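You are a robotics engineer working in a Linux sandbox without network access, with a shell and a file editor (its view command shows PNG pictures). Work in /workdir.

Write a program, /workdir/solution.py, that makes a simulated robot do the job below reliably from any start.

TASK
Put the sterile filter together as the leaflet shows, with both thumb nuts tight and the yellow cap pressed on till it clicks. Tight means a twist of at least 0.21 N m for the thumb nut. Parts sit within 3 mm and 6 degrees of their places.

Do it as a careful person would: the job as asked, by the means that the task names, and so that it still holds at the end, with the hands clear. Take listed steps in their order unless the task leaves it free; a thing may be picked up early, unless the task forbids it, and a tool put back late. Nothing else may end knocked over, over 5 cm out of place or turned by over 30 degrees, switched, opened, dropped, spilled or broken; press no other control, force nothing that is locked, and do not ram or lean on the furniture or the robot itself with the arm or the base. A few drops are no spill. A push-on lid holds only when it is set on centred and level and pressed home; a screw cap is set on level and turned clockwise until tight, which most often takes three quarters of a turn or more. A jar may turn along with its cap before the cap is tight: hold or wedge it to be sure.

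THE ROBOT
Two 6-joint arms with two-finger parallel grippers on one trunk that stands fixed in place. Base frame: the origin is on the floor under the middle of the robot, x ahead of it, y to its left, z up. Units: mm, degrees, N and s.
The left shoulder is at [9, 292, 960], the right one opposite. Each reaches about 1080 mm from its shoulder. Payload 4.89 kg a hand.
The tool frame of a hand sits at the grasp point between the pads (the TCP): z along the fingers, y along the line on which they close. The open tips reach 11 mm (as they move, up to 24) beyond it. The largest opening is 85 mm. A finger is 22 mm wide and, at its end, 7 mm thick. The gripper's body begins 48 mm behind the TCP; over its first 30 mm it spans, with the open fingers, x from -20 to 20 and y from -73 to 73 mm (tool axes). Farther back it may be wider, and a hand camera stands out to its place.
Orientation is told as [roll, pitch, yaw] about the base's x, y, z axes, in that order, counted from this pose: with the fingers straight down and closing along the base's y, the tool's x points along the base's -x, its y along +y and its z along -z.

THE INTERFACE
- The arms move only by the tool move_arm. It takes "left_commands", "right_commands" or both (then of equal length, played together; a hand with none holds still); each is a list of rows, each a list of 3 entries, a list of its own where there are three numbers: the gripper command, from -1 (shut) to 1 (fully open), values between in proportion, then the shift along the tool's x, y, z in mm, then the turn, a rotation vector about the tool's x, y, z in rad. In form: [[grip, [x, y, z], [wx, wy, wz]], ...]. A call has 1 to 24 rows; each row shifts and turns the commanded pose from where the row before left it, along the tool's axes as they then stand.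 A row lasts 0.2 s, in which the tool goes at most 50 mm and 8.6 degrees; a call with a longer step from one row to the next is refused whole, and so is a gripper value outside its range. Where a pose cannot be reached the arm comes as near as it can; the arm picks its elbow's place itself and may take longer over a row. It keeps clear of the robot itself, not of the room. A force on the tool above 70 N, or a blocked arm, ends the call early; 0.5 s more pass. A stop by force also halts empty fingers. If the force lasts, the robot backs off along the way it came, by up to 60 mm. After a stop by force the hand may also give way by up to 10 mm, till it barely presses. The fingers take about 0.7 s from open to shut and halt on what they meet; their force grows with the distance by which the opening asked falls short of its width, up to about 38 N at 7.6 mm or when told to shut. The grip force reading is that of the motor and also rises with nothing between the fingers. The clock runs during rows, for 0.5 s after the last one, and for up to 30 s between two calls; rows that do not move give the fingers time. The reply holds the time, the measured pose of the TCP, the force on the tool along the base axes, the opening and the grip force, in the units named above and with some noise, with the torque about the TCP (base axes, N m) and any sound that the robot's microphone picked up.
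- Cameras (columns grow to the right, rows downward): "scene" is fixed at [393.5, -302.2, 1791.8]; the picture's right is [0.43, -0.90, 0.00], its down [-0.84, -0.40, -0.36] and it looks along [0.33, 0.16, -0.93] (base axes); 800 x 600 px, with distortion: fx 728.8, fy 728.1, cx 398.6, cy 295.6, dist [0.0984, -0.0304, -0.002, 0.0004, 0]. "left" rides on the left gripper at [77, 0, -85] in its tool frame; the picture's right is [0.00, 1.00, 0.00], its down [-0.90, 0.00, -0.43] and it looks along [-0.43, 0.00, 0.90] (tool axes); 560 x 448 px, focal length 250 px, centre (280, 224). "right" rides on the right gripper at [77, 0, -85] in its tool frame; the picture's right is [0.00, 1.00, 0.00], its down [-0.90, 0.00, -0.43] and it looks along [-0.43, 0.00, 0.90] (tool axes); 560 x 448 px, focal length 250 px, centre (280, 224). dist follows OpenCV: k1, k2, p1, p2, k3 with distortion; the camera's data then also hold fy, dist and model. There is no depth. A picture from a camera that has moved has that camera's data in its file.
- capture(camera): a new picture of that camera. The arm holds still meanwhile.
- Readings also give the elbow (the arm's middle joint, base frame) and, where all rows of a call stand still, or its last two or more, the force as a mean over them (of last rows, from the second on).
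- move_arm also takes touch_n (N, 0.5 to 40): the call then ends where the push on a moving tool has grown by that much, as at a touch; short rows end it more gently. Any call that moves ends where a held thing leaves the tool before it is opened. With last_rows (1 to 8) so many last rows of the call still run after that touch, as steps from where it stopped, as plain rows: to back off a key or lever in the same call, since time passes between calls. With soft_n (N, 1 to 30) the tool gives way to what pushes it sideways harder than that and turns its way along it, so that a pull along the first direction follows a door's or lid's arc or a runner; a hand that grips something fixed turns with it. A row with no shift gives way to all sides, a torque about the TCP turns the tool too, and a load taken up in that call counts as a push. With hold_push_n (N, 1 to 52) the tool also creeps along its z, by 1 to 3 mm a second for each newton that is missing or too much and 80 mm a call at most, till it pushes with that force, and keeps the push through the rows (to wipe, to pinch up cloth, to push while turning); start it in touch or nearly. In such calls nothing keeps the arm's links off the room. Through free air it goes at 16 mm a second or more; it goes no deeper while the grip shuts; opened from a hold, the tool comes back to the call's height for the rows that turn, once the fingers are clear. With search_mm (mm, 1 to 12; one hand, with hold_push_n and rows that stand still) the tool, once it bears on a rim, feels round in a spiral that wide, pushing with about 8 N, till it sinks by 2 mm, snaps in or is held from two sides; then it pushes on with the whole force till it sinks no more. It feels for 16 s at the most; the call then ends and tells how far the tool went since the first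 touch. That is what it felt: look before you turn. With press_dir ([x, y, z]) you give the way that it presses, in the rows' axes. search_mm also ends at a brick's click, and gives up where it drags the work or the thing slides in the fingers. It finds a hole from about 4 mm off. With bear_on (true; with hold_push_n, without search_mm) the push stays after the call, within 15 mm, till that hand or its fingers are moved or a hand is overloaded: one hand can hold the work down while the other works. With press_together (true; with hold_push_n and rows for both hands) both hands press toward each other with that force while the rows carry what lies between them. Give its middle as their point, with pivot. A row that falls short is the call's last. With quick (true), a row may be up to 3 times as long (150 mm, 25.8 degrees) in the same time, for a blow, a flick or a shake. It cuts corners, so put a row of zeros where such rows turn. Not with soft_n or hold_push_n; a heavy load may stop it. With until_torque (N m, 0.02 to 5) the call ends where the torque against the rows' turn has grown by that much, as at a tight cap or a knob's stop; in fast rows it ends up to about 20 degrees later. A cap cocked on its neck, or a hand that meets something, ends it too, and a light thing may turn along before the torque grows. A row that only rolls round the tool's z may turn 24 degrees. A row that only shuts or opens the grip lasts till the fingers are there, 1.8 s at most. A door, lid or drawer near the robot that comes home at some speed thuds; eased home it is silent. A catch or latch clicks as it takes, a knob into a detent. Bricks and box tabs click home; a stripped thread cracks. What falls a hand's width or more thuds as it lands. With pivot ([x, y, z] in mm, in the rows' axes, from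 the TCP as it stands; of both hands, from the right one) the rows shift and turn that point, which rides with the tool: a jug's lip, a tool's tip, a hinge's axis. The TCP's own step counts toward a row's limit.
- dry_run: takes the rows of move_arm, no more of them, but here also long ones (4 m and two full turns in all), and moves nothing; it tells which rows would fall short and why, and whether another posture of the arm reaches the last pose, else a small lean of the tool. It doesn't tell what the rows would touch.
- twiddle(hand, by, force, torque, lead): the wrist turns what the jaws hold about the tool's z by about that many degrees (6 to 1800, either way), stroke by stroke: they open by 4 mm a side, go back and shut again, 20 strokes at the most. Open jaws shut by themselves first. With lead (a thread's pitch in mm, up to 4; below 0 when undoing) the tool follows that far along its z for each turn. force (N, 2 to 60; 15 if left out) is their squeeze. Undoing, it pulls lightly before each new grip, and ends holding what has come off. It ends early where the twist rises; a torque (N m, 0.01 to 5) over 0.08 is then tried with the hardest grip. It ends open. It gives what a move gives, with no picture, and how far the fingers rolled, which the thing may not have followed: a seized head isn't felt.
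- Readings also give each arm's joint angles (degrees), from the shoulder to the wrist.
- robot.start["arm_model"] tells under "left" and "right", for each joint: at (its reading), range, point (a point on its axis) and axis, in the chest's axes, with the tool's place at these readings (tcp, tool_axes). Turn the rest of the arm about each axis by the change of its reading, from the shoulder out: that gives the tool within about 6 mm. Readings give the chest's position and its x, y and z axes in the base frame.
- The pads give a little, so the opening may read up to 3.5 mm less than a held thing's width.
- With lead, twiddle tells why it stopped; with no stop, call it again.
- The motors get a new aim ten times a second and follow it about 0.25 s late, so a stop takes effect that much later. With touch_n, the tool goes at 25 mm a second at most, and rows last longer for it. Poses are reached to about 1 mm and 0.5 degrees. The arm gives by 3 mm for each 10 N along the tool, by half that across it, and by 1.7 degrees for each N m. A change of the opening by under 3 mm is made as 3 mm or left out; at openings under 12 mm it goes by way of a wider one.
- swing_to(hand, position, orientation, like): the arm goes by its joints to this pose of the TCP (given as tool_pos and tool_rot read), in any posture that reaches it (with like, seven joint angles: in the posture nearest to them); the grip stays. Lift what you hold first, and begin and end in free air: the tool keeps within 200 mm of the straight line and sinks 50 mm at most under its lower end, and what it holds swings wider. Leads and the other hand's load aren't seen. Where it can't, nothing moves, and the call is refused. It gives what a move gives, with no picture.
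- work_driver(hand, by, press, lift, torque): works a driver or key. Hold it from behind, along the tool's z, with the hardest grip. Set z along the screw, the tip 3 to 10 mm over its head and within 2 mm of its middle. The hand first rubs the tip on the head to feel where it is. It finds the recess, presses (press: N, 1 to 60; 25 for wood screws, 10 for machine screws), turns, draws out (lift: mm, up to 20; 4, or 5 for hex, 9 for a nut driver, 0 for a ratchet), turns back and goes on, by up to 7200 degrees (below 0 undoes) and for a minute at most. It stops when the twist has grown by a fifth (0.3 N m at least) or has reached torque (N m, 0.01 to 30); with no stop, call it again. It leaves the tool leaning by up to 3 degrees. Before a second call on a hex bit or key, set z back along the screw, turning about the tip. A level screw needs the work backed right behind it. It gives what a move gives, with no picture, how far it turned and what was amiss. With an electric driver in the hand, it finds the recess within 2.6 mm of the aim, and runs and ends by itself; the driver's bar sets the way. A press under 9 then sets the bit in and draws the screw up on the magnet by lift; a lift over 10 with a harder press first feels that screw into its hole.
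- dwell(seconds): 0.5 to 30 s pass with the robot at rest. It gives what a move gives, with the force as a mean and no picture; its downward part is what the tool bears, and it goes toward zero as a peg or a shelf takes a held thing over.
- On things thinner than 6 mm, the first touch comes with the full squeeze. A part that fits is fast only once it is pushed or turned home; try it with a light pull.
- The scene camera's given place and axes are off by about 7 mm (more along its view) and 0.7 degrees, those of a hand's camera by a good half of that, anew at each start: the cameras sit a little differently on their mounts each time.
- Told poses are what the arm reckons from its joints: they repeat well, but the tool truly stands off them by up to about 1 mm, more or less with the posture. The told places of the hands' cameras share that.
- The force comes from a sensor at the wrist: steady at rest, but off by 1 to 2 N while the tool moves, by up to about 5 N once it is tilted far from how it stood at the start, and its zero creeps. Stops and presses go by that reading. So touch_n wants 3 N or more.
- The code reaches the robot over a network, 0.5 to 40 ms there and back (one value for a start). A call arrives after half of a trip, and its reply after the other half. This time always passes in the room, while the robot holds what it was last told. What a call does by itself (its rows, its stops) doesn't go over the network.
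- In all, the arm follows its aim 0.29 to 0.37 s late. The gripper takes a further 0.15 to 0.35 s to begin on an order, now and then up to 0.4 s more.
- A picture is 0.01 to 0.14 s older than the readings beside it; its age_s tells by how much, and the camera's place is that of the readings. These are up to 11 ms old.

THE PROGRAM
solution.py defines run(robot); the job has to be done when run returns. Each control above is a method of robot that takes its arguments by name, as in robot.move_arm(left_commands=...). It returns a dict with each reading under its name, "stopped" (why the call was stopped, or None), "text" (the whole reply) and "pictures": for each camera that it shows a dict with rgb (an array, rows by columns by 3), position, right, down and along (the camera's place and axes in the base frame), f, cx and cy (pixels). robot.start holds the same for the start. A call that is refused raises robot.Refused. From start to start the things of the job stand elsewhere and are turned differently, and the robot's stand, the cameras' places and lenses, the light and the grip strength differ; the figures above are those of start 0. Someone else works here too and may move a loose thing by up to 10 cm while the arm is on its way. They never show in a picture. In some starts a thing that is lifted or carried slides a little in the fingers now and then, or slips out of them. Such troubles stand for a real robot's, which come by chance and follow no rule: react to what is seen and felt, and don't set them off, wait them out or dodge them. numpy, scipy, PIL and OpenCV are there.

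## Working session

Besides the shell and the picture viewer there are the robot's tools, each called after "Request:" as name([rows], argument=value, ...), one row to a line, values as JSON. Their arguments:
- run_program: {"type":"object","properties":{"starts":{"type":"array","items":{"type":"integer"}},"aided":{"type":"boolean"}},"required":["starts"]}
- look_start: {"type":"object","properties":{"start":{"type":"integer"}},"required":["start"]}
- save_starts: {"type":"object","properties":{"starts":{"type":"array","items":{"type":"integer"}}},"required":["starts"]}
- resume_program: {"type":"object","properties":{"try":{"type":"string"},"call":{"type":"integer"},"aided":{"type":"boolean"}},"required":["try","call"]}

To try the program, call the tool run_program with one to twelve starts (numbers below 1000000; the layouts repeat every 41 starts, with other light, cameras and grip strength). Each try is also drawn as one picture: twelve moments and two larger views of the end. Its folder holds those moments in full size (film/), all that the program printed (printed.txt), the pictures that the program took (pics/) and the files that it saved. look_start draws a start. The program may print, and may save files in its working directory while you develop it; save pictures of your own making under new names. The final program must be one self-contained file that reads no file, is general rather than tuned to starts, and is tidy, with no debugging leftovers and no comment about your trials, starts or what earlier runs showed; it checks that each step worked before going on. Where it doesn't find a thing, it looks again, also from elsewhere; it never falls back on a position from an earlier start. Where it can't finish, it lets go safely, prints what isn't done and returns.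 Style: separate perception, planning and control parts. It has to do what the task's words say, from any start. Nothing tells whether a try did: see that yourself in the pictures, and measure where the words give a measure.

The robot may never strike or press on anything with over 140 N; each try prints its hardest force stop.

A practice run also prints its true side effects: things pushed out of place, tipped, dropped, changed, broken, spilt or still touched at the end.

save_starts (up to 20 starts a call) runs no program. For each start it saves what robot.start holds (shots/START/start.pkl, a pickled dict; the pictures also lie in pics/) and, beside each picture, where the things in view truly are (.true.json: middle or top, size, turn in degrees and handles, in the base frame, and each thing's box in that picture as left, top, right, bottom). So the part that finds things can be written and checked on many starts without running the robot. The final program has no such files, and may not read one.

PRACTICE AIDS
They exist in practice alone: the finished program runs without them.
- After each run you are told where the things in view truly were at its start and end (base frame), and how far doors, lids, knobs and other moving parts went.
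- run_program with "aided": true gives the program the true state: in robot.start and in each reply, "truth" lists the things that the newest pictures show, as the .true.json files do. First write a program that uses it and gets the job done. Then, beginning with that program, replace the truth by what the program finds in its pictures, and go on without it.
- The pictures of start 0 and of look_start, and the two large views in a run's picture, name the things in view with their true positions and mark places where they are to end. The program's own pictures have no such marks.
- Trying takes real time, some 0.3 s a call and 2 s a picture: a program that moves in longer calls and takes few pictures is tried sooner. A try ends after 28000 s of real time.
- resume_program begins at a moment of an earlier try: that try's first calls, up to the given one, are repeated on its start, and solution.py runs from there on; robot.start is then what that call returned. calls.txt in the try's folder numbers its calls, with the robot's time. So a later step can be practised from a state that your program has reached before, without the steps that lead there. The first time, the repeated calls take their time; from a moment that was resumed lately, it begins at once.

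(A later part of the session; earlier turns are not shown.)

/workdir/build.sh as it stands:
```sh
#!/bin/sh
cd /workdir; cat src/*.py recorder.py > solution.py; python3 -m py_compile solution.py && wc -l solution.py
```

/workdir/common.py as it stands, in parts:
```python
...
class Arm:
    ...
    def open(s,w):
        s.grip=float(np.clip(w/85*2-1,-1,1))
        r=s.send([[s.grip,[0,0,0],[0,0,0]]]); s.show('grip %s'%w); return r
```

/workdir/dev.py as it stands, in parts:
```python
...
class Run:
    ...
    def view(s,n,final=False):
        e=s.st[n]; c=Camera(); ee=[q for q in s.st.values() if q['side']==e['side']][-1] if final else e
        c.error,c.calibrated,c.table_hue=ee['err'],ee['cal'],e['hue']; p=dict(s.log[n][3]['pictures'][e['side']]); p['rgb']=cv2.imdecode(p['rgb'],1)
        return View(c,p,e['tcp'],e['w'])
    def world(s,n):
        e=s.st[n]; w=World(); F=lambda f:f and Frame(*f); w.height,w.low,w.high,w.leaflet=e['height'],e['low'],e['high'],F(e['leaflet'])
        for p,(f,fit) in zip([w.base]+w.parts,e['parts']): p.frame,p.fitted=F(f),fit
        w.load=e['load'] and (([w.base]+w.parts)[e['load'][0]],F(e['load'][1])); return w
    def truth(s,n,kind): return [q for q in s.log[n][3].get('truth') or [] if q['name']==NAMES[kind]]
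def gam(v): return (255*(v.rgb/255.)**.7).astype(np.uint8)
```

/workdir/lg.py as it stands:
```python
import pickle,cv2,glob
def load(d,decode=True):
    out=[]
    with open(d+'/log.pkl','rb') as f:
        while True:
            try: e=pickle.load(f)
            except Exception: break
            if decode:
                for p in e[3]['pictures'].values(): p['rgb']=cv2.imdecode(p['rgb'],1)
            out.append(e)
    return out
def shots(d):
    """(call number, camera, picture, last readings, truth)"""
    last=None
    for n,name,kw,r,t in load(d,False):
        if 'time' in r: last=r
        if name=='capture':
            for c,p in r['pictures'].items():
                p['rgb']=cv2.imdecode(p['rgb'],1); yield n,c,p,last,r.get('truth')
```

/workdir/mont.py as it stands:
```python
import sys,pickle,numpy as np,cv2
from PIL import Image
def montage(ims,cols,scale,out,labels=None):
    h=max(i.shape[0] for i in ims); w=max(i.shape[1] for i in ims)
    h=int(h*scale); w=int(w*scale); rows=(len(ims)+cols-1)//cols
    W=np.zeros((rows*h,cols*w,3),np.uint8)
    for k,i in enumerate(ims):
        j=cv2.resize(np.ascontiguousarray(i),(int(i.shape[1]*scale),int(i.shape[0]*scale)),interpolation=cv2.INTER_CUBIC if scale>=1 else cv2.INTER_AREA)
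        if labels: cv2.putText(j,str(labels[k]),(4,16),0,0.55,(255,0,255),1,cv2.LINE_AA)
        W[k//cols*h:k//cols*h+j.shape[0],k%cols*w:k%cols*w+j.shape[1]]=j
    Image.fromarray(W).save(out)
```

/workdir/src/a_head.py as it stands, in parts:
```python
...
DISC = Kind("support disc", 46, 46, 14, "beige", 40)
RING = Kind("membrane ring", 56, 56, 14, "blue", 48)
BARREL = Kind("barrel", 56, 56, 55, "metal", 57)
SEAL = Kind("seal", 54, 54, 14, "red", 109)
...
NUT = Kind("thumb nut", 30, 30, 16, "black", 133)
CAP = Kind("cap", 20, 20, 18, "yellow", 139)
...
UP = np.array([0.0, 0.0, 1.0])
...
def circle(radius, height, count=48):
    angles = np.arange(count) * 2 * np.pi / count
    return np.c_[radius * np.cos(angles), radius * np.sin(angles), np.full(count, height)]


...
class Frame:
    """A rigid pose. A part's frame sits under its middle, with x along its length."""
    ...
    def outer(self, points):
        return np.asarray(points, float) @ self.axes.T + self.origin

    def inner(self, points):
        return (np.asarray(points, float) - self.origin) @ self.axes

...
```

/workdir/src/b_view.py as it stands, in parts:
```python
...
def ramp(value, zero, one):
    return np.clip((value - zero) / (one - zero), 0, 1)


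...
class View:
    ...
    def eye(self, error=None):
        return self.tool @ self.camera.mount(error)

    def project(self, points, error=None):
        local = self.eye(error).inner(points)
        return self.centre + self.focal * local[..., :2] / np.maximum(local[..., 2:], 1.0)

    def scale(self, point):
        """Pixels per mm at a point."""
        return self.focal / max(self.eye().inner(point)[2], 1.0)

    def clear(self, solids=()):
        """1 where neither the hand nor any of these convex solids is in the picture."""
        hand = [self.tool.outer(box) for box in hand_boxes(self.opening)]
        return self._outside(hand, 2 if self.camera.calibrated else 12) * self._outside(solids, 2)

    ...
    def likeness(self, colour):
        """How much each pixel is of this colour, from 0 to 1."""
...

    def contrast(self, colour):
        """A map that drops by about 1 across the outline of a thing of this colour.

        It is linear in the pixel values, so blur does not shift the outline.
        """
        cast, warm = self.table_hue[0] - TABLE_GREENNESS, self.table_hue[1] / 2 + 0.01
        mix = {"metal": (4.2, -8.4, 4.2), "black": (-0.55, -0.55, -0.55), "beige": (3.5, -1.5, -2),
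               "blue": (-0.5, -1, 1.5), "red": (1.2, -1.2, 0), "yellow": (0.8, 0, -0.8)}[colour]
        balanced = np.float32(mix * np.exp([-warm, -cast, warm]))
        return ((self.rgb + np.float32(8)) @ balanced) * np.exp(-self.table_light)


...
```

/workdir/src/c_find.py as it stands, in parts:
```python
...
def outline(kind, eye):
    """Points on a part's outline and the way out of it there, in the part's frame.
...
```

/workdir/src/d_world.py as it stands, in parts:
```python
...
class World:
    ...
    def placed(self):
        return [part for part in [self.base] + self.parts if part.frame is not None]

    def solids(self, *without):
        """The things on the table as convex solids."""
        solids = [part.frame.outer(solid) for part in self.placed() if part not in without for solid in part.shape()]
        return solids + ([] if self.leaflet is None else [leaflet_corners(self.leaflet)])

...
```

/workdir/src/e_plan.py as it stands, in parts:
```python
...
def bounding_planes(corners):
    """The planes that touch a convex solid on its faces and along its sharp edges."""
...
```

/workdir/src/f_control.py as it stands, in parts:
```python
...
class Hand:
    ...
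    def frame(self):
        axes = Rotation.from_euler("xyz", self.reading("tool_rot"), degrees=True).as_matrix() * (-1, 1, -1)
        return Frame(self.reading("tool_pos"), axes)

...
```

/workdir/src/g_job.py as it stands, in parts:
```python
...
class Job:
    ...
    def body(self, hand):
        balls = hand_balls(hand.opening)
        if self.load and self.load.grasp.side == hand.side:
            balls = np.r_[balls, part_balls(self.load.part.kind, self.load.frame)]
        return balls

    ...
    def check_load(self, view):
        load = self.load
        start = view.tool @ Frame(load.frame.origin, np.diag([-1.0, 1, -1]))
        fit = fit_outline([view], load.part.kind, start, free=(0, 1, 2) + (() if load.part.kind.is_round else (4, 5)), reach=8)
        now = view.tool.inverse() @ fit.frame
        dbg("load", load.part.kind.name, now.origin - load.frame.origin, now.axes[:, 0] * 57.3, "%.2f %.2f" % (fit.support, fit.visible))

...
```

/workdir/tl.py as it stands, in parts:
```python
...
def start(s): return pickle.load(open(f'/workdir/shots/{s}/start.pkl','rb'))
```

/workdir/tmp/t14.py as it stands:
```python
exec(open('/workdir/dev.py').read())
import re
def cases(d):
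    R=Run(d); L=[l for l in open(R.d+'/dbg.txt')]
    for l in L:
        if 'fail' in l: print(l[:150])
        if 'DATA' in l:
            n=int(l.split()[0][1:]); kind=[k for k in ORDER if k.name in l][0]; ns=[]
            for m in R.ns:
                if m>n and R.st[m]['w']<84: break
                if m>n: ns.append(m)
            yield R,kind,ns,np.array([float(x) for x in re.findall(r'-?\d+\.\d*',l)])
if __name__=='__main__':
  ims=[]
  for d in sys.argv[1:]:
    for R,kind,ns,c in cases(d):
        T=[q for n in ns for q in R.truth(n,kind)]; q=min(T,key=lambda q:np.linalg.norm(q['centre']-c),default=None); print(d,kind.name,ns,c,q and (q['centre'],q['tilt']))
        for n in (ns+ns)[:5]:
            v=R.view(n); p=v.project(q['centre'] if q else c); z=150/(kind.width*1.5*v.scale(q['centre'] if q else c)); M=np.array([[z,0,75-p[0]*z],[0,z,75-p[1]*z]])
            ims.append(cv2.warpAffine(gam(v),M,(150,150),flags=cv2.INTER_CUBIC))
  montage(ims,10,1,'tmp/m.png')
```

```bash
cd /workdir; ls runs/016_start4 runs/016_start4/film | head -40; cat runs/016_start13/dbg.txt | cut -c1-220; python3 tmp/t14.py 019_start19
```

```text
runs/016_start4:
calls.txt
dbg.txt
film
film.png
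log.pkl
pics
printed.txt
solution.py
state.pkl

runs/016_start4/film:
00_0s.png
01_30s.png
02_66s.png
03_101s.png
04_129s.png
05_163s.png
06_206s.png
07_255s.png
08_324s.png
09_486s.png
10_654s.png
11_835s.png
#31 calib 9 [0.11 0.12 0.15 0.11 0.14 0.05 0.07 0.14] [ 776.62 -206.62  779.74] [ 1.86  0.64 -9.36 -0.23 -0.31  0.05]
#37 calib 11 [0.09 0.19 0.2  0.09 0.13 0.08 0.03 0.12 0.05 0.07] [ 776.67 -206.62  779.71] [ 1.7   0.96 -9.34 -0.17 -0.28  0.07]
#37 left (array([-0., -0.,  0.]), array([2.04, 0.48, 0.43, 0.17, 0.11, 0.55, 0.34, 0.62, 0.48, 0.62]))
#37 table [ 608. -632.] [1092.  176.] 739.709559781974 [ 959.94 -248.65  739.71] 2.0 [ 1.7   0.96 -9.34 -0.17 -0.28  0.07] [ 1.1  -0.57  2.27  0.47  0.14 -0.25]
#37 [('base', [776.6, -206.6]), ('support disc', [703.0, 75.5]), ('membrane ring', [905.3, 87.3]), ('barrel', [720.7, -19.7]), ('seal', [677.1, -477.3]), ('head plate', [670.0, -217.1]), ('thumb nut', [724.9, -345.4]), (
#42 take support disc right [703.02  75.5  765.6  -30.     0.  ] 64 [703.02  75.5 ] [702.52  77.18]
#44 gripped 45.9 21.8 [ 0.21  0.07 25.59]
#45 load support disc [0.24 0.05 0.34] [-57.3   0.   -0. ] 1.00 0.71
#46 way [[702, 77, 783, -30, 0], [641, 14, 783, -30, 0], [698, -119, 783, 37, 0], [698, -119, 820, 37, 0], [777, -206, 820, 37, 0]]
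#49 load support disc [0.35 0.05 0.24] [-57.3   0.   -0. ] 1.00 0.71
#52 load support disc [0.48 0.06 0.21] [-57.3  -0.   -0. ] 0.97 0.69
#58 seat support disc [ 0.02 -0.45  0.4  -0.31 -0.1 ] True [0.1 0.4 0.7]
#63 filter [ 776.57 -206.29] 87.00 1.00 0.81 [0.17 0.12 0.13]
#67 take membrane ring right [901.39  85.9  763.62  20.   -18.  ] 74 [905.3   87.32] [904.73  87.09]
#70 gripped 55.7 21.5 [ 3.5   0.37 24.42]
#78 take membrane ring right [812.86  12.73 762.18   0.     0.  ] 74 [812.86  12.73] [813.1   19.83]
#81 take membrane ring right [813.1   19.83 762.18  40.     0.  ] 74 [813.1   19.83] [812.96  19.46]
#83 gripped 56.0 21.2 [-0.11 -0.38 22.39]
#84 load membrane ring [ 0.68  0.19 -0.58] [-57.3   0.    0. ] 0.97 0.75
#85 way [[813, 20, 780, 40, 0], [675, 33, 780, 40, 0], [691, -151, 780, 37, 0], [691, -151, 828, 37, 0], [776, -206, 828, 37, 0]]
#88 load membrane ring [ 0.88  0.13 -0.73] [-57.3   0.   -0. ] 1.00 0.75
#91 load membrane ring [ 0.88  0.19 -0.71] [-57.3   0.    0. ] 1.00 0.75
#94 seat membrane ring [ 0.42 -0.04  0.   -0.2   0.1 ] True [-0.2  0.3  0.8]
#99 filter [ 776.41 -206.46] 87.04 1.00 0.81 [0.17 0.12 0.13]
#102 take barrel right [794.9  -63.08 787.18  20.     0.  ] 74 [794.9  -63.08] [794.4  -63.01]
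#105 gripped 54.3 21.7 [ 0.19 -0.26 47.39]
#106 load barrel [-0.47  0.31  0.66] [-57.3  -0.   -0. ] 0.83 0.79
#107 way [[794, -63, 805, 20, 0], [734, -26, 805, 20, 0], [692, -113, 805, 47, 0], [692, -113, 861, 47, 0], [777, -206, 861, 47, 0]]
#110 load barrel [-0.22  0.21  0.36] [-57.3  -0.    0. ] 0.97 0.79
#113 load barrel [-0.68 -0.02  0.65] [-57.3   0.    0. ] 0.32 0.79
#114 seat barrel [ 0.17  0.22 -0.1  -0.04 -0.1 ] True [-0.2  0.2 -1.6]
#119 filter [ 776.81 -206.32] 87.01 1.00 0.77 [0.17 0.12 0.14]
#123 take seal right [ 675.46 -475.92  763.08  -40.     -9.  ] 72 [ 677.12 -477.31] [ 677.73 -476.8 ]
#125 gripped 52.1 20.5 [ 1.22 -0.09 23.08]
#133 take seal right [ 693.4  -447.37  764.61    0.      0.  ] 72 [ 693.4  -447.37] [ 693.79 -446.9 ]
#137 gripped 50.7 20.6 [-0.2   0.34 25.19]
#138 load seal [ 0.98  0.42 -1.09] [-57.3   0.   -0. ] 1.00 0.69
#139 way [[693, -446, 783, 0, 0], [631, -397, 783, 0, 0], [686, -288, 783, -23, 0], [686, -288, 889, -23, 0], [777, -206, 889, -23, 0]]
#142 load seal [ 1.32  0.15 -1.42] [-57.3   0.   -0. ] 1.00 0.69
#145 load seal [ 1.38  0.18 -1.27] [-57.3  -0.   -0. ] 1.00 0.69
#151 seat seal [ 0.08 -0.66 -0.6  -0.21 -0.2 ] True [-0.5  0.7  0.8]
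#156 filter [ 776.93 -206.68] 86.94 1.00 0.81 [0.17 0.12 0.13]
#160 take head plate right [ 669.96 -217.12  760.68   87.94    0.  ] 74 [ 669.96 -217.12] [ 669.95 -216.35]
#162 gripped 56.0 19.2 [ 0.1   0.32 21.29]
#163 load head plate [-0.28  0.1   1.02] [-57.3    0.04  -0.28] 1.00 0.67
#164 way [[670, -216, 779, 88, 0], [660, -200, 779, 87, 0], [660, -200, 920, 87, 0], [777, -207, 920, 87, 0]]
#166 load head plate [-0.25  0.09  1.02] [-57.3    0.03  -0.24] 1.00 0.67
#169 load head plate [-0.01  0.11  1.21] [-57.3    0.04  -0.6 ] 0.84 0.67
#173 seat head plate [ 0.06 -0.01  2.   -0.11 -0.1 ] True [-0.7  0.1 -2. ]
#174 felt [ 0.36  1.59 -1.2   0.79  0.7 ] stopped in row 4 (right hand): it sank and bears again, or is held from two sides; the commanded pose is now the measured one
#179 filter [ 777.1  -206.74] 87.08 1.00 0.19 [0.35 0.24 0.26]
#183 take thumb nut right [ 724.95 -345.36  767.13    5.      0.  ] 48 [ 724.95 -345.36] [ 724.56 -345.62]
#188 gripped 30.0 18.8 [ 0.18 -0.3  27.39]
#189 load thumb nut [ 1.32  0.09 -2.15] [-57.3   0.    0. ] 0.93 0.56
#190 way [[724, -346, 785, 5, 0], [736, -325, 785, 22, 0], [736, -325, 926, 22, 0], [774, -267, 926, 22, 0]]
#192 load thumb nut [ 1.06  0.14 -1.89] [-57.3   0.   -0. ] 1.00 0.56
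#195 load thumb nut [ 0.96  0.11 -1.74] [-57.3  -0.    0. ] 1.00 0.56
#201 seat thumb nut [-0.4   0.13 -0.    0.16  0.  ] True [-0.3  0.3 -0.1]
#202 twiddle None 900.0 [-0.3  -0.17 -3.4  -0.04  0.8 ]
#203 twiddle None 900.0 [-0.9  -0.67 -6.7  -0.14  1.  ]
#204 twiddle the twist at the wrist rose to the torque asked for 372.0 [ -1.    -0.17  -7.5  -38.54   1.5 ]
#206 proof [ -1.    -0.17  -7.4  -21.74   0.2 ] [-0.14 -0.05  0.  ] [-0.8 -2.1  0.3]
#207 proof [ -1.    -0.17  -7.4  -21.94   0.2 ] [ 0.05 -0.07  0.19] [-0.9 -1.1  0.3]
#208 proof [ -1.    -0.17  -7.5  -22.24   0.2 ] [-0.09 -0.11  0.22] [-0.7  0.1 -0.1]
#209 proof [ -1.1   -0.17  -7.5  -22.74   0.2 ] [ 0.06 -0.04  0.22] [-0.1  0.5 -0.1]
#210 proof [ -1.1   -0.17  -7.5  -23.54   0.2 ] [ 0.11 -0.03  0.19] [-0.2 -0.1 -0.1]
#211 proof [ -1.1   -0.17  -7.5  -23.84   0.2 ] [ 0.14 -0.05  0.11] [-0.9 -0.7  0.3]
#217 filter [ 777.48 -206.48] 87.02 1.00 0.28 [0.2  0.2  0.23]
#220 take thumb nut right [ 773.4  -460.25  767.13    0.      0.  ] 48 [ 773.4  -460.25] [ 772.77 -460.97]
#225 gripped 29.7 22.0 [-0.48 -0.27 27.69]
#226 load thumb nut [ 0.93  0.17 -1.83] [-57.3   0.   -0. ] 0.96 0.54
#227 way [[773, -461, 785, 0, 0], [692, -361, 785, 0, 0], [647, -134, 785, 17, 0], [706, -123, 785, 17, 0], [706, -123, 926, 17, 0], [780, -147, 926, 17, 0]]
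#229 DROPPED stopped in row 9 (right hand): the held thing left the tool; the commanded pose is now the measured one
#236 take thumb nut right [ 665.82 -243.01  767.13    0.      0.  ] 48 [ 665.82 -243.01] [ 665.53 -243.12]
#238 gripped 29.1 21.6 [-0.08 -0.27 28.19]
#239 load thumb nut [ 1.35  0.09 -1.79] [-57.3  -0.   -0. ] 1.00 0.54
#240 way [[666, -243, 785, 0, 0], [636, -144, 785, 17, 0], [706, -123, 785, 17, 0], [706, -123, 927, 17, 0], [780, -147, 927, 17, 0]]
#243 load thumb nut [ 1.2   0.07 -1.65] [-57.3  -0.   -0. ] 1.00 0.54
#246 load thumb nut [ 1.41 -0.03 -2.  ] [-57.3   0.    0. ] 1.00 0.54
#248 seat thumb nut [ 0.04  0.19 -0.2  -0.04 -0.3 ] True [-0.7 -0.1  0.7]
#249 twiddle None 900.0 [ 0.04 -0.01 -3.    0.06  0.5 ]
#250 twiddle None 900.0 [ 0.04 -0.01 -5.7  -0.24  0.4 ]
#251 twiddle the twist at the wrist rose to the torque asked for 362.0 [  0.04  -0.21  -7.1  -26.24   1.  ]
#253 proof [ -0.06  -0.11  -7.1  -16.94  -0.1 ] [-0.03 -0.08 -0.04] [-0.9 -0.5  0.9]
#254 proof [ -0.06  -0.11  -7.2  -17.24  -0.1 ] [ 0.02 -0.09  0.13] [-0.8  0.4  0. ]
#255 proof [ -0.06  -0.11  -7.2  -17.74  -0.1 ] [-0.04 -0.11  0.13] [-1.  -0.2  0.1]
#256 proof [ -0.06  -0.11  -7.2  -18.24  -0.1 ] [-0.09 -0.11  0.12] [-0.9  0.5  0. ]
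#257 proof [ -0.06  -0.11  -7.2  -18.64  -0.1 ] [-0.14 -0.11  0.05] [-1.  -0.1  0.1]
#258 proof [ -0.06  -0.11  -7.2  -19.24  -0.1 ] [ 0.   -0.14  0.11] [-1.3 -0.1  0.1]
#264 filter [ 777.68 -205.46] 87.13 1.00 0.21 [0.3  0.21 0.23]
#268 take cap right [ 806.6  -383.05  767.79    0.      0.  ] 38 [ 806.6  -383.05] [ 806.82 -382.6 ]
#270 gripped 19.6 19.1 [ 0.28 -0.25 28.49]
#271 load cap [ 1.69  0.2  -2.52] [-57.3   0.    0. ] 1.00 0.54
#272 way [[807, -382, 786, 0, 0], [717, -356, 786, 37, 0], [676, -295, 786, 37, 0], [686, -202, 786, 37, 0], [686, -202, 931, 37, 0], [777, -207, 931, 37, 0]]
#276 load cap [ 1.64  0.03 -2.28] [-57.3   0.   -0. ] 1.00 0.54
#279 load cap [ 1.78  0.03 -2.52] [-57.3   0.    0. ] 1.00 0.54
#285 seat cap [ 0.14  0.62 -0.6   0.16  0.2 ] True [-0.8  0.1  1.4]
#286 press [ 0.34  0.72 -3.3   0.16  0.  ] [-2.   1.6 13.7] snap
#291 filter [ 777.59 -205.62] 87.15 1.00 0.21 [0.33 0.21 0.23]
019_start19 support disc [51, 53, 56, 58, 60] [ 717.07 -324.84  763.25] ([722.0, -310.0, 763.0], 90)
#60 fail AttributeError("'NoneType' object has no attribute 'opening'")

019_start19 membrane ring [75, 77, 79, 81, 83, 95, 97, 99, 101, 103, 106] [675.57  -6.23 769.31] ([674.0, -9.0, 768.0], 90)
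019_start19 membrane ring [95, 97, 99, 101, 103, 106] [661.38  -6.92 763.64] ([661.0, -10.0, 747.0], 180)
#159 fail Trouble('the barrel could not be gripped')

#200 fail Trouble('the seal could not be gripped')

019_start19 thumb nut [216, 218, 220, 222, 224, 240, 242, 244, 246, 248] [ 657.81 -446.9   754.44] ([657.0, -443.0, 755.0], 90)
019_start19 thumb nut [240, 242, 244, 246, 248] [ 641.61 -446.82  751.72] ([643.0, -447.0, 748.0], 180)
019_start19 cap [263, 265, 267, 269, 271, 285, 287, 289, 291, 293] [ 657.12 -367.57  752.25] ([656.0, -367.0, 750.0], 90)
019_start19 cap [285, 287, 289, 291, 293] [ 661.97 -367.33  752.05] ([660.0, -367.0, 749.0], 180)
```

View /workdir/start0/pics/000_scene.png

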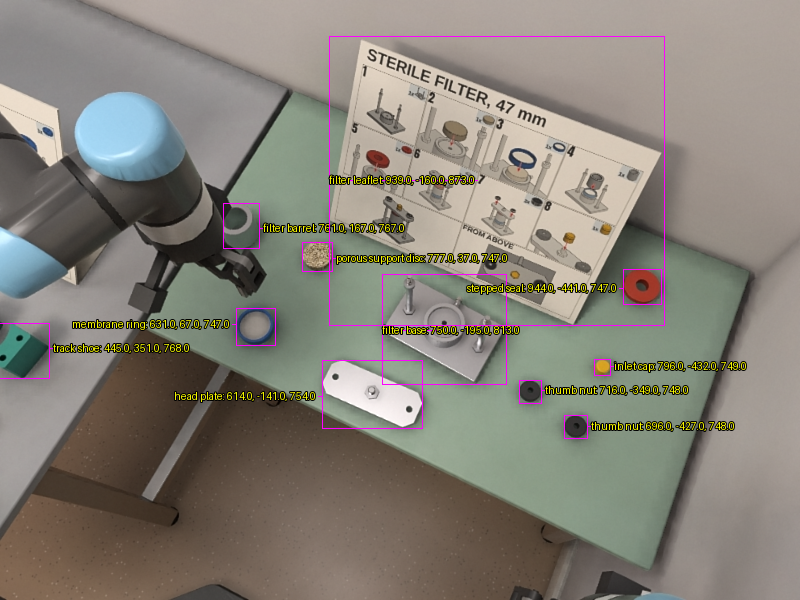

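```bash
cd /workdir; ./build.sh; cat > tmp/t15.py <<'E'
exec(open('/workdir/dev.py').read())
def seated(d):
    R=Run(d); done=0
    for i,n in enumerate(R.ns):
        k=sum(f for _,f in R.st[n]['parts'])
        if k>done:
            done=k; yield R,k-1,R.ns[i:i+2]
def crop(v,c,mm,px=220):
    p=v.project(c); z=px/(mm*v.scale(c)); M=np.array([[z,0,px/2-p[0]*z],[0,z,px/2-p[1]*z]]); return cv2.warpAffine(gam(v),M,(px,px),flags=cv2.INTER_CUBIC),M
if __name__=='__main__':
  ims=[]
  for d in sys.argv[1:]:
    for R,k,ns in seated(d):
        w=R.world(ns[0]); p=w.parts[k]
        for n in ns: ims.append(crop(R.view(n),p.frame.outer(p.kind.height*UP*.7),p.kind.length*1.3+30,190)[0])
  montage(ims,8,1,'tmp/m.png')
E
python3 tmp/t15.py 016_start13 016_start4
```

```text
1490 solution.py
```

View /workdir/tmp/m.png

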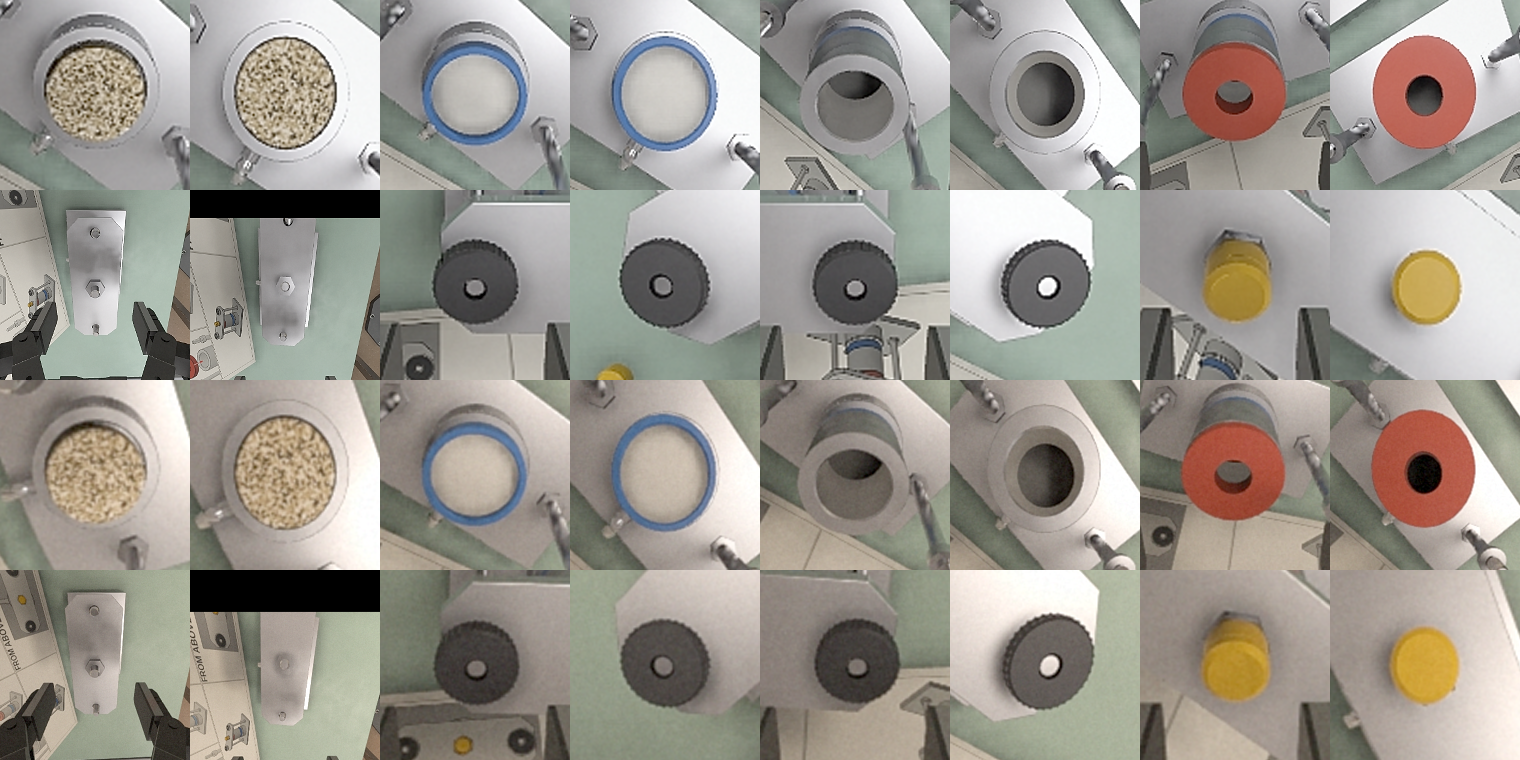

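```bash
cd /workdir; python3 tmp/t14.py 019_start19 019_start54 019_start48 019_start45 | cut -c1-150
```

```text
019_start19 support disc [51, 53, 56, 58, 60] [ 717.07 -324.84  763.25] ([722.0, -310.0, 763.0], 90)
#60 fail AttributeError("'NoneType' object has no attribute 'opening'")

019_start19 membrane ring [75, 77, 79, 81, 83, 95, 97, 99, 101, 103, 106] [675.57  -6.23 769.31] ([674.0, -9.0, 768.0], 90)
019_start19 membrane ring [95, 97, 99, 101, 103, 106] [661.38  -6.92 763.64] ([661.0, -10.0, 747.0], 180)
#159 fail Trouble('the barrel could not be gripped')

#200 fail Trouble('the seal could not be gripped')

019_start19 thumb nut [216, 218, 220, 222, 224, 240, 242, 244, 246, 248] [ 657.81 -446.9   754.44] ([657.0, -443.0, 755.0], 90)
019_start19 thumb nut [240, 242, 244, 246, 248] [ 641.61 -446.82  751.72] ([643.0, -447.0, 748.0], 180)
019_start19 cap [263, 265, 267, 269, 271, 285, 287, 289, 291, 293] [ 657.12 -367.57  752.25] ([656.0, -367.0, 750.0], 90)
019_start19 cap [285, 287, 289, 291, 293] [ 661.97 -367.33  752.05] ([660.0, -367.0, 749.0], 180)
019_start54 barrel [121, 123, 125, 127, 129] [ 728.2 -152.5  974.6] ([751.0, 127.0, 768.0], 90)
019_start54 seal [160, 162, 164, 166, 168] [ 767.4 -214.1  974.8] ([769.0, -213.0, 807.0], 13)
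019_start54 head plate [187, 189, 191, 193, 195] [ 735.1 -204.   974.7] ([394.0, -152.0, 13.0], 143)
019_start54 thumb nut [214, 216, 218, 220, 222] [ 763.1 -276.8  974.9] ([677.0, -378.0, 748.0], 180)
019_start54 thumb nut [241, 243, 245, 247, 249] [ 782.3 -111.7  975.2] ([659.0, -82.0, 748.0], 0)
019_start54 cap [267, 269, 271, 273, 275] [ 818.9 -220.   974.9] ([818.0, -250.0, 764.0], 180)
019_start48 thumb nut [211, 213, 215, 217, 219] [ 837.1 -252.2  975.1] ([757.0, -424.0, 755.0], 90)
019_start48 thumb nut [244, 246, 248, 250, 252] [ 837.6 -398.8  974.5] ([838.0, -399.0, 748.0], 0)
019_start48 cap [270, 272, 274, 276, 278] [ 834.5 -181.6  974.7] ([834.0, -182.0, 882.0], 0)
019_start45 thumb nut [175, 177, 179, 181, 183] [ 869.7 -358.9  975.7] ([910.0, -557.0, 748.0], 0)
019_start45 thumb nut [213, 215, 217, 219, 221] [ 848.3 -223.4  976.1] ([208.0, -141.0, 8.0], 0)
019_start45 cap [239, 241, 243, 245, 247] [ 831.2 -294.2  975.7] ([676.0, -289.0, 750.0], 90)
```

View /workdir/tmp/m.png

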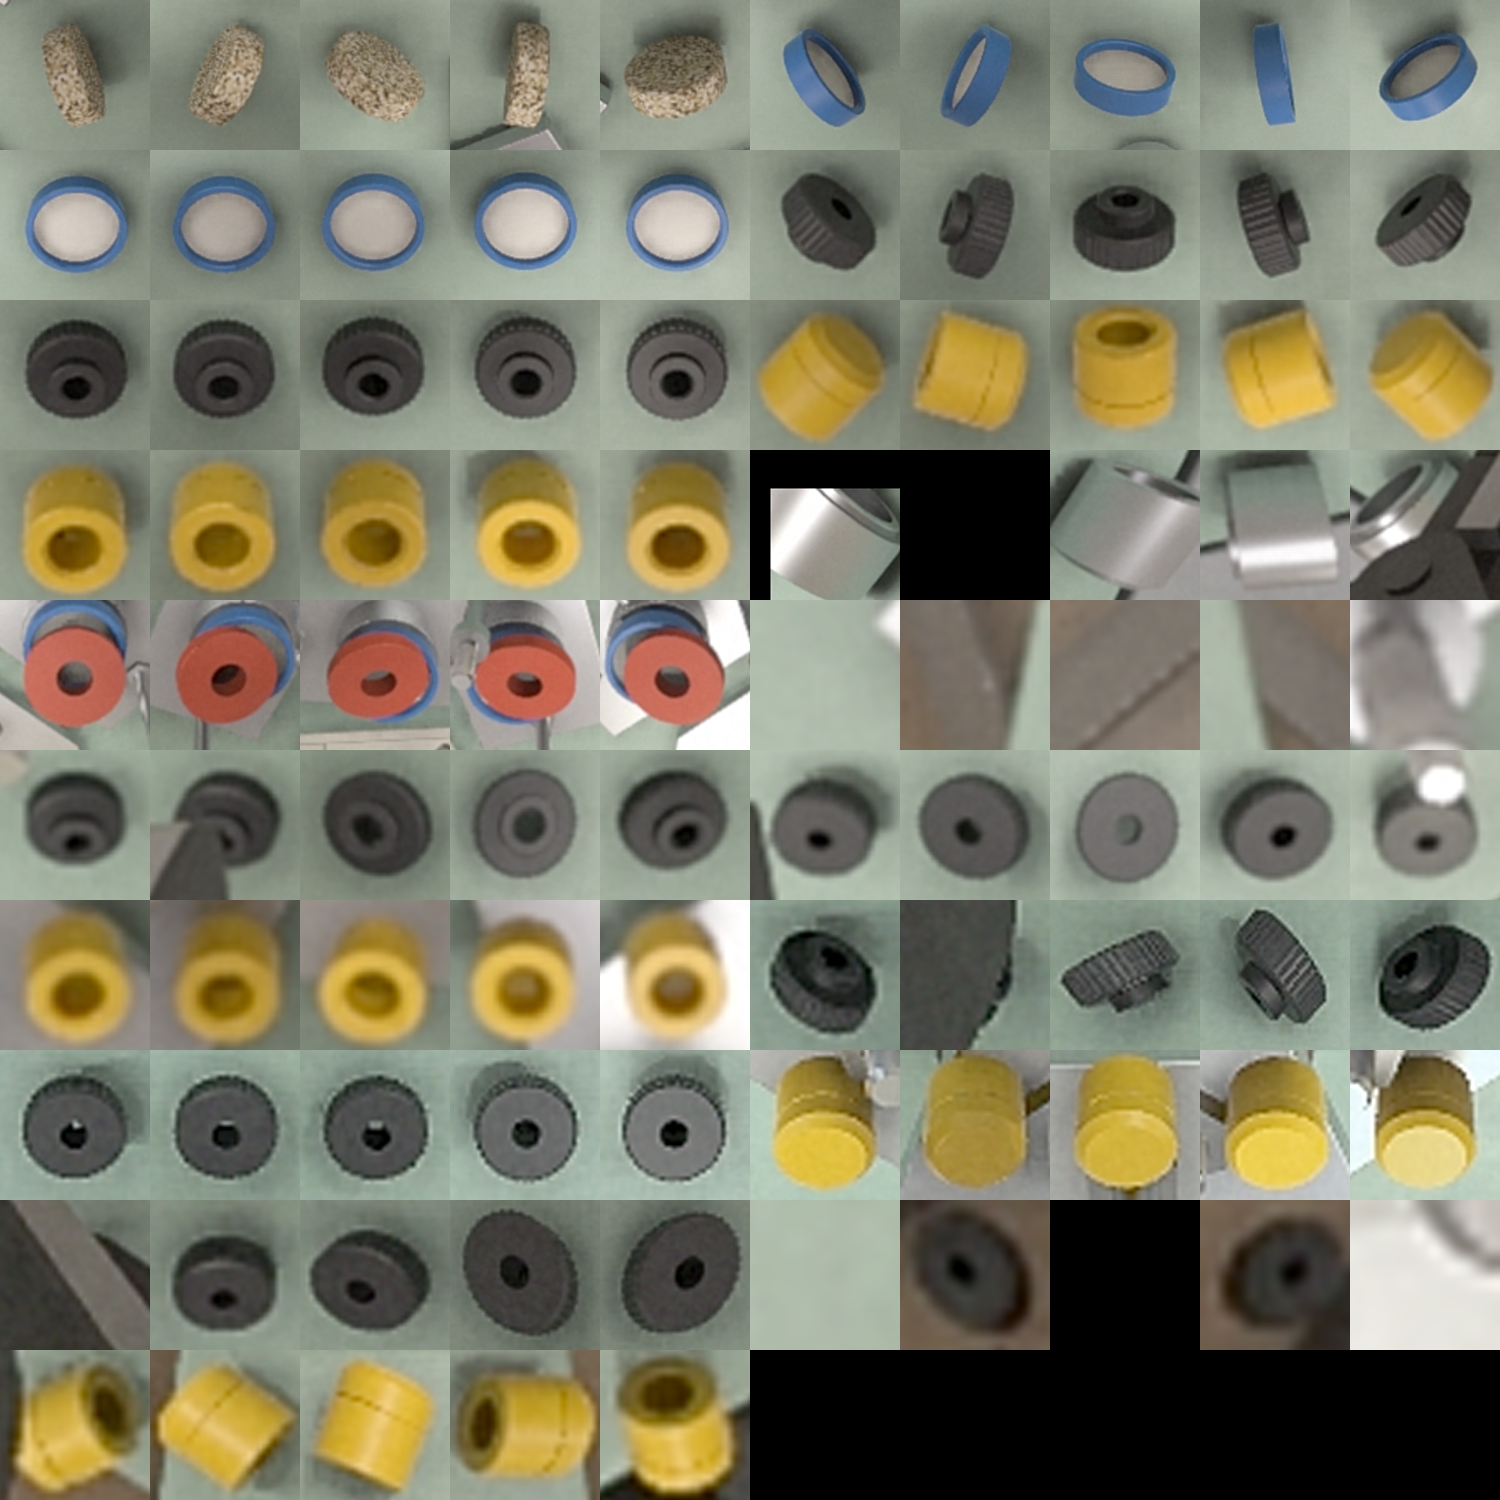

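```bash
cd /workdir; cat > src/c_pose.py <<'E'


# The circular edges of a round part, as (radius, height, which way the face looks). The first two
# bound its body. Holes have a negative radius.
CIRCLES = {DISC: [(23, 14, 1), (23, 0, -1)],
           RING: [(28, 14, 1), (28, 0, -1), (-23.5, 14, 1), (-23.5, 0, -1)],
           BARREL: [(28, 55, 1), (28, 5, -1), (23, 0, -1), (-19, 55, 1), (-19, 0, -1)],
           SEAL: [(27, 14, 1), (27, 3, -1), (18.5, 0, -1), (-8, 14, 1), (-8, 0, -1)],
           NUT: [(15, 16, 1), (15, 6, -1), (8, 0, -1), (-4, 16, 1), (-4, 0, -1)],
           CAP: [(10, 18, 1), (10, 0, -1), (-5.5, 0, -1)]}


def edge_model(kind):
    """Points on a part's edges, the normals of the two faces that meet there, and whether the second can be seen."""
    if not kind.is_round:
        points, normals = outline(kind, UP)
        return points, np.tile(UP, (len(points), 1)), normals, np.ones(len(points))
    rows = []
    for index, (radius, height, facing) in enumerate(CIRCLES[kind]):
        for way in circle(1, 0, 28):
            rows.append((abs(radius) * way + height * UP, facing * UP, np.sign(radius) * way, index < 2))
    return tuple(map(np.array, zip(*rows)))


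def look_up(image, pixels):
    return cv2.remap(image, np.clip(pixels, -9, 9999).astype(np.float32), None, cv2.INTER_LINEAR)


def in_front(solids, eye, point):
    """Those of the convex solids that may hide what is near a point from the eye."""
    both = np.c_[np.r_[eye, 1], np.r_[point, 1]]
    return [solid for solid in solids if (bounding_planes(solid) @ both).min(axis=1).max() < 0]


def fit_pose(views, kind, starts, solids, spread):
    """The pose of a part that may lie any way up, from a random search round these frames.

    Returns the frame and how well the edges and the colour agree with it, each from 0 to about 1.
    """
    points, face, side, side_shows = edge_model(kind)
    middle = kind.height / 2 * UP
    points = points - middle
    probes = np.concatenate([points, points + 0.2 * np.cross(face, side), points - 1.2 * (face + side)])
    places, axes = np.array([start.outer(middle) for start in starts]), np.array([start.axes for start in starts])
    layers = [np.dstack([view.edges(), view.likeness(kind.colour),
                         view.clear(in_front(solids, view.eye().origin, places[0]))]) for view in views]
    random = np.random.default_rng(0)
    for step in np.geomspace(spread, 0.15, 30):
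        trials = random.normal(0, step, (len(places), 40, 6)) * np.linspace(0, 1, 40)[:, None] ** 0.5
        turns = Rotation.from_rotvec(trials[..., 3:].reshape(-1, 3) * 2 / (kind.width, kind.length, kind.length))
        places = np.repeat(places, 40, axis=0) + trials[..., :3].reshape(-1, 3)
        axes = np.repeat(axes, 40, axis=0) @ turns.as_matrix()
        seen = edge = colour = 0
        for view, layer in zip(views, layers):
            at, beside, inside = np.split(view.project(probes @ axes.transpose(0, 2, 1) + places[:, None]), 3, axis=1)
            blur = 0.5 * step * view.scale(places[0])
            found = look_up(cv2.GaussianBlur(layer, (0, 0), blur), np.concatenate([at, inside], axis=1))
            found, within = np.split(found, 2, axis=1)
            sight = (view.eye().origin - places)[:, None] @ axes - points
            facing = np.maximum((sight * face).sum(axis=2), (sight * side).sum(axis=2) * side_shows)
            weight = ramp(facing / np.linalg.norm(sight, axis=2), 0, 0.2) * ramp(found[..., 3], 0.6, 1)
            angle = 2 * np.arctan2(*(beside - at).transpose(2, 0, 1))
            match = (found[..., 0] * np.cos(angle) - found[..., 1] * np.sin(angle)) * np.hypot(1, blur)
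            seen, edge = seen + weight.sum(axis=1), edge + (weight * match).sum(axis=1)
            colour = colour + (weight * within[..., 2]).sum(axis=1)
        scores = (edge + colour - seen).reshape(-1, 40) if kind.colour != "metal" else (edge - 0.2 * seen).reshape(-1, 40)
        chains = np.argsort(-scores.max(axis=1))[:max(4, int(0.9 * len(scores)))]
        best = 40 * chains + scores.argmax(axis=1)[chains]
        places, axes = places[best], axes[best]
    global LAST; LAST = (scores.ravel()[best], axes[:, :, 2])
    count = max(seen[best[0]], 20)
    return Frame(places[0] - axes[0] @ middle, axes[0]), edge[best[0]] / count, colour[best[0]] / count


def any_way_up(kind, middle):
    """Frames of a part with its middle at this point and its axis pointing in all directions."""
    turns = [(0, 0), (0, 180)] + [(yaw, lean) for lean in (45, 90, 135) for yaw in range(0, 360, 45)]
    return [Frame(middle - axes[:, 2] * kind.height / 2, axes)
            for axes in Rotation.from_euler("ZY", turns, degrees=True).as_matrix()]
E
python3 - <<'E'
import re
s=open('/workdir/src/b_view.py').read()
s=s.replace('''    def contrast(self, colour):''','''    def edges(self):
        """Two maps that hold the cosine and sine of twice the direction across each edge, faint or strong."""
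        image = cv2.GaussianBlur(np.log(self.rgb + np.float32(20)), (0, 0), 0.8)
        dy, dx = np.gradient(image, axis=(0, 1))
        xx, yy, xy = (cv2.GaussianBlur((a * b).mean(axis=2), (0, 0), 0.7) for a, b in ((dx, dx), (dy, dy), (dx, dy)))
        strength = np.sqrt(xx + yy)
        around = cv2.GaussianBlur(strength, (0, 0), 3) + 0.5 * np.median(strength)
        return np.dstack([xx - yy, 2 * xy]) / (2 * strength * around + 1e-9)[..., None]

    def contrast(self, colour):''')
open('/workdir/src/b_view.py','w').write(s)
E
cat > tmp/t16.py <<'E'
exec(open('/workdir/tmp/t14.py').read().split("if __name__")[0]); exec(open('/workdir/tmp/t15.py').read().split("if __name__")[0].split('\n',1)[1])
import time
def show(v,kind,f,c=None,px=150):
    im,M=crop(v,f.outer(kind.height/2*UP) if c is None else c,kind.length*1.5,px); P,A,B,S=edge_model(kind); s=f.inner(v.eye().origin)-P
    for p in v.project(f.outer(P[np.maximum((s*A).sum(1),(s*B).sum(1)*S)>0])): cv2.circle(im,tuple((M@[*p,1]).round().astype(int)),1,(255,0,255),-1)
    return im
def tilt(f): return np.degrees(np.arccos(f.axes[2,2]))
if __name__=='__main__':
  ims=[]; rng=np.random.default_rng(1)
  for d in sys.argv[1:]:
    for R,kind,ns,c in cases(d):
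        ns=ns[:5]; T=[q for n in ns for q in R.truth(n,kind)]; q=min(T,key=lambda q:np.linalg.norm(q['centre']-c),default=None)
        if q['centre'][2]<700: continue
        w=R.world(ns[0]); vs=[R.view(n) for n in ns]; c=np.array(q['centre']); t=time.time()
        sol=w.solids(*[p for p in w.placed() if p.kind is kind and np.linalg.norm(p.frame.origin-c)<40])
        f,e,col=fit_pose(vs,kind,any_way_up(kind,c+rng.normal(0,3,3)),sol,kind.width/8)
        sc,ax=LAST; o=ax@ax[0]
        print(d,kind.name,q['tilt'],'| %.0f'%tilt(f),f.outer(kind.height/2*UP)-c,'%.2f %.2f'%(e,col),sc.round(),o.round(1),'%.1fs'%(time.time()-t))
        ims+=[show(v,kind,f) for v in vs[1:4]]
  montage(ims,9,1,'tmp/m.png')
E
python3 tmp/t16.py 019_start19 019_start54 019_start48 019_start45
```

```text
019_start19 support disc 90 | 90 [-0.26 -0.15 -1.11] 0.33 0.90 [44. 44. 44. 44.] [ 1.  1.  1. -1.] 1.4s
#60 fail AttributeError("'NoneType' object has no attribute 'opening'")

019_start19 membrane ring 90 | 90 [-0.67 -0.64 -1.12] 0.60 1.00 [182. 182. 181. 180.] [ 1.  1.  1. -1.] 2.2s
019_start19 membrane ring 180 | 180 [-0.46 -1.1  -2.08] 0.63 1.00 [207. 207. 207. 206.] [ 1.  1.  1. -1.] 2.2s
#159 fail Trouble('the barrel could not be gripped')

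#200 fail Trouble('the seal could not be gripped')

019_start19 thumb nut 90 | 88 [-0.79 -0.32 -0.86] 0.54 0.61 [54. 54. 54. 54.] [1. 1. 1. 1.] 2.6s
019_start19 thumb nut 180 | 179 [-0.31 -0.49 -1.71] 0.64 0.86 [233. 233. 233. 233.] [1. 1. 1. 1.] 2.7s
019_start19 cap 90 | 92 [-1.01 -0.14 -1.39] 0.42 0.85 [73. 68. 68. 50.] [ 1. -1. -1.  0.] 1.7s
019_start19 cap 180 | 179 [-0.58 -0.32 -0.98] 0.63 0.92 [184. 184. 184. 184.] [1. 1. 1. 1.] 1.7s
019_start54 barrel 90 | 90 [0.01 0.1  0.5 ] 0.47 0.40 [44. 40. 40. 32.] [ 1.  -0.  -0.  -0.1] 2.7s
019_start54 seal 13 | 16 [ 0.02  0.66 -0.91] 0.56 0.87 [143. 142. 142. 134.] [ 1.  1.  1. -1.] 2.6s
019_start54 thumb nut 180 | 177 [ 0.11 -0.21 -1.69] 0.57 0.80 [153. 153. 153. 153.] [1. 1. 1. 1.] 2.6s
019_start54 thumb nut 0 | 7 [ 1.29 -0.13 -1.17] 0.72 0.72 [129. 129. 129. 129.] [1. 1. 1. 1.] 2.6s
019_start54 cap 180 | 177 [ 0.12 -0.37 -0.56] 0.54 0.81 [118. 118. 118. 118.] [1. 1. 1. 1.] 1.7s
019_start48 thumb nut 90 | 94 [-5.37 -2.75 -0.58] 0.47 0.68 [32. 32. 32. 31.] [1. 1. 1. 1.] 2.6s
019_start48 thumb nut 0 | 2 [-0.08  0.74 -0.74] 0.78 0.73 [169. 169. 169. 169.] [1. 1. 1. 1.] 2.7s
019_start48 cap 0 | 179 [ 0.38 -0.19 -2.16] 0.38 0.85 [80. 80. 80. 80.] [1. 1. 1. 1.] 1.8s
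019_start45 thumb nut 0 | 3 [-0.12  0.46 -0.1 ] 0.75 0.78 [143. 143. 143. 143.] [1. 1. 1. 1.] 2.6s
019_start45 cap 90 | 90 [0.16 0.02 0.96] 0.47 0.86 [95. 95. 95. 48.] [ 1.  1.  1. -1.] 1.6s
```

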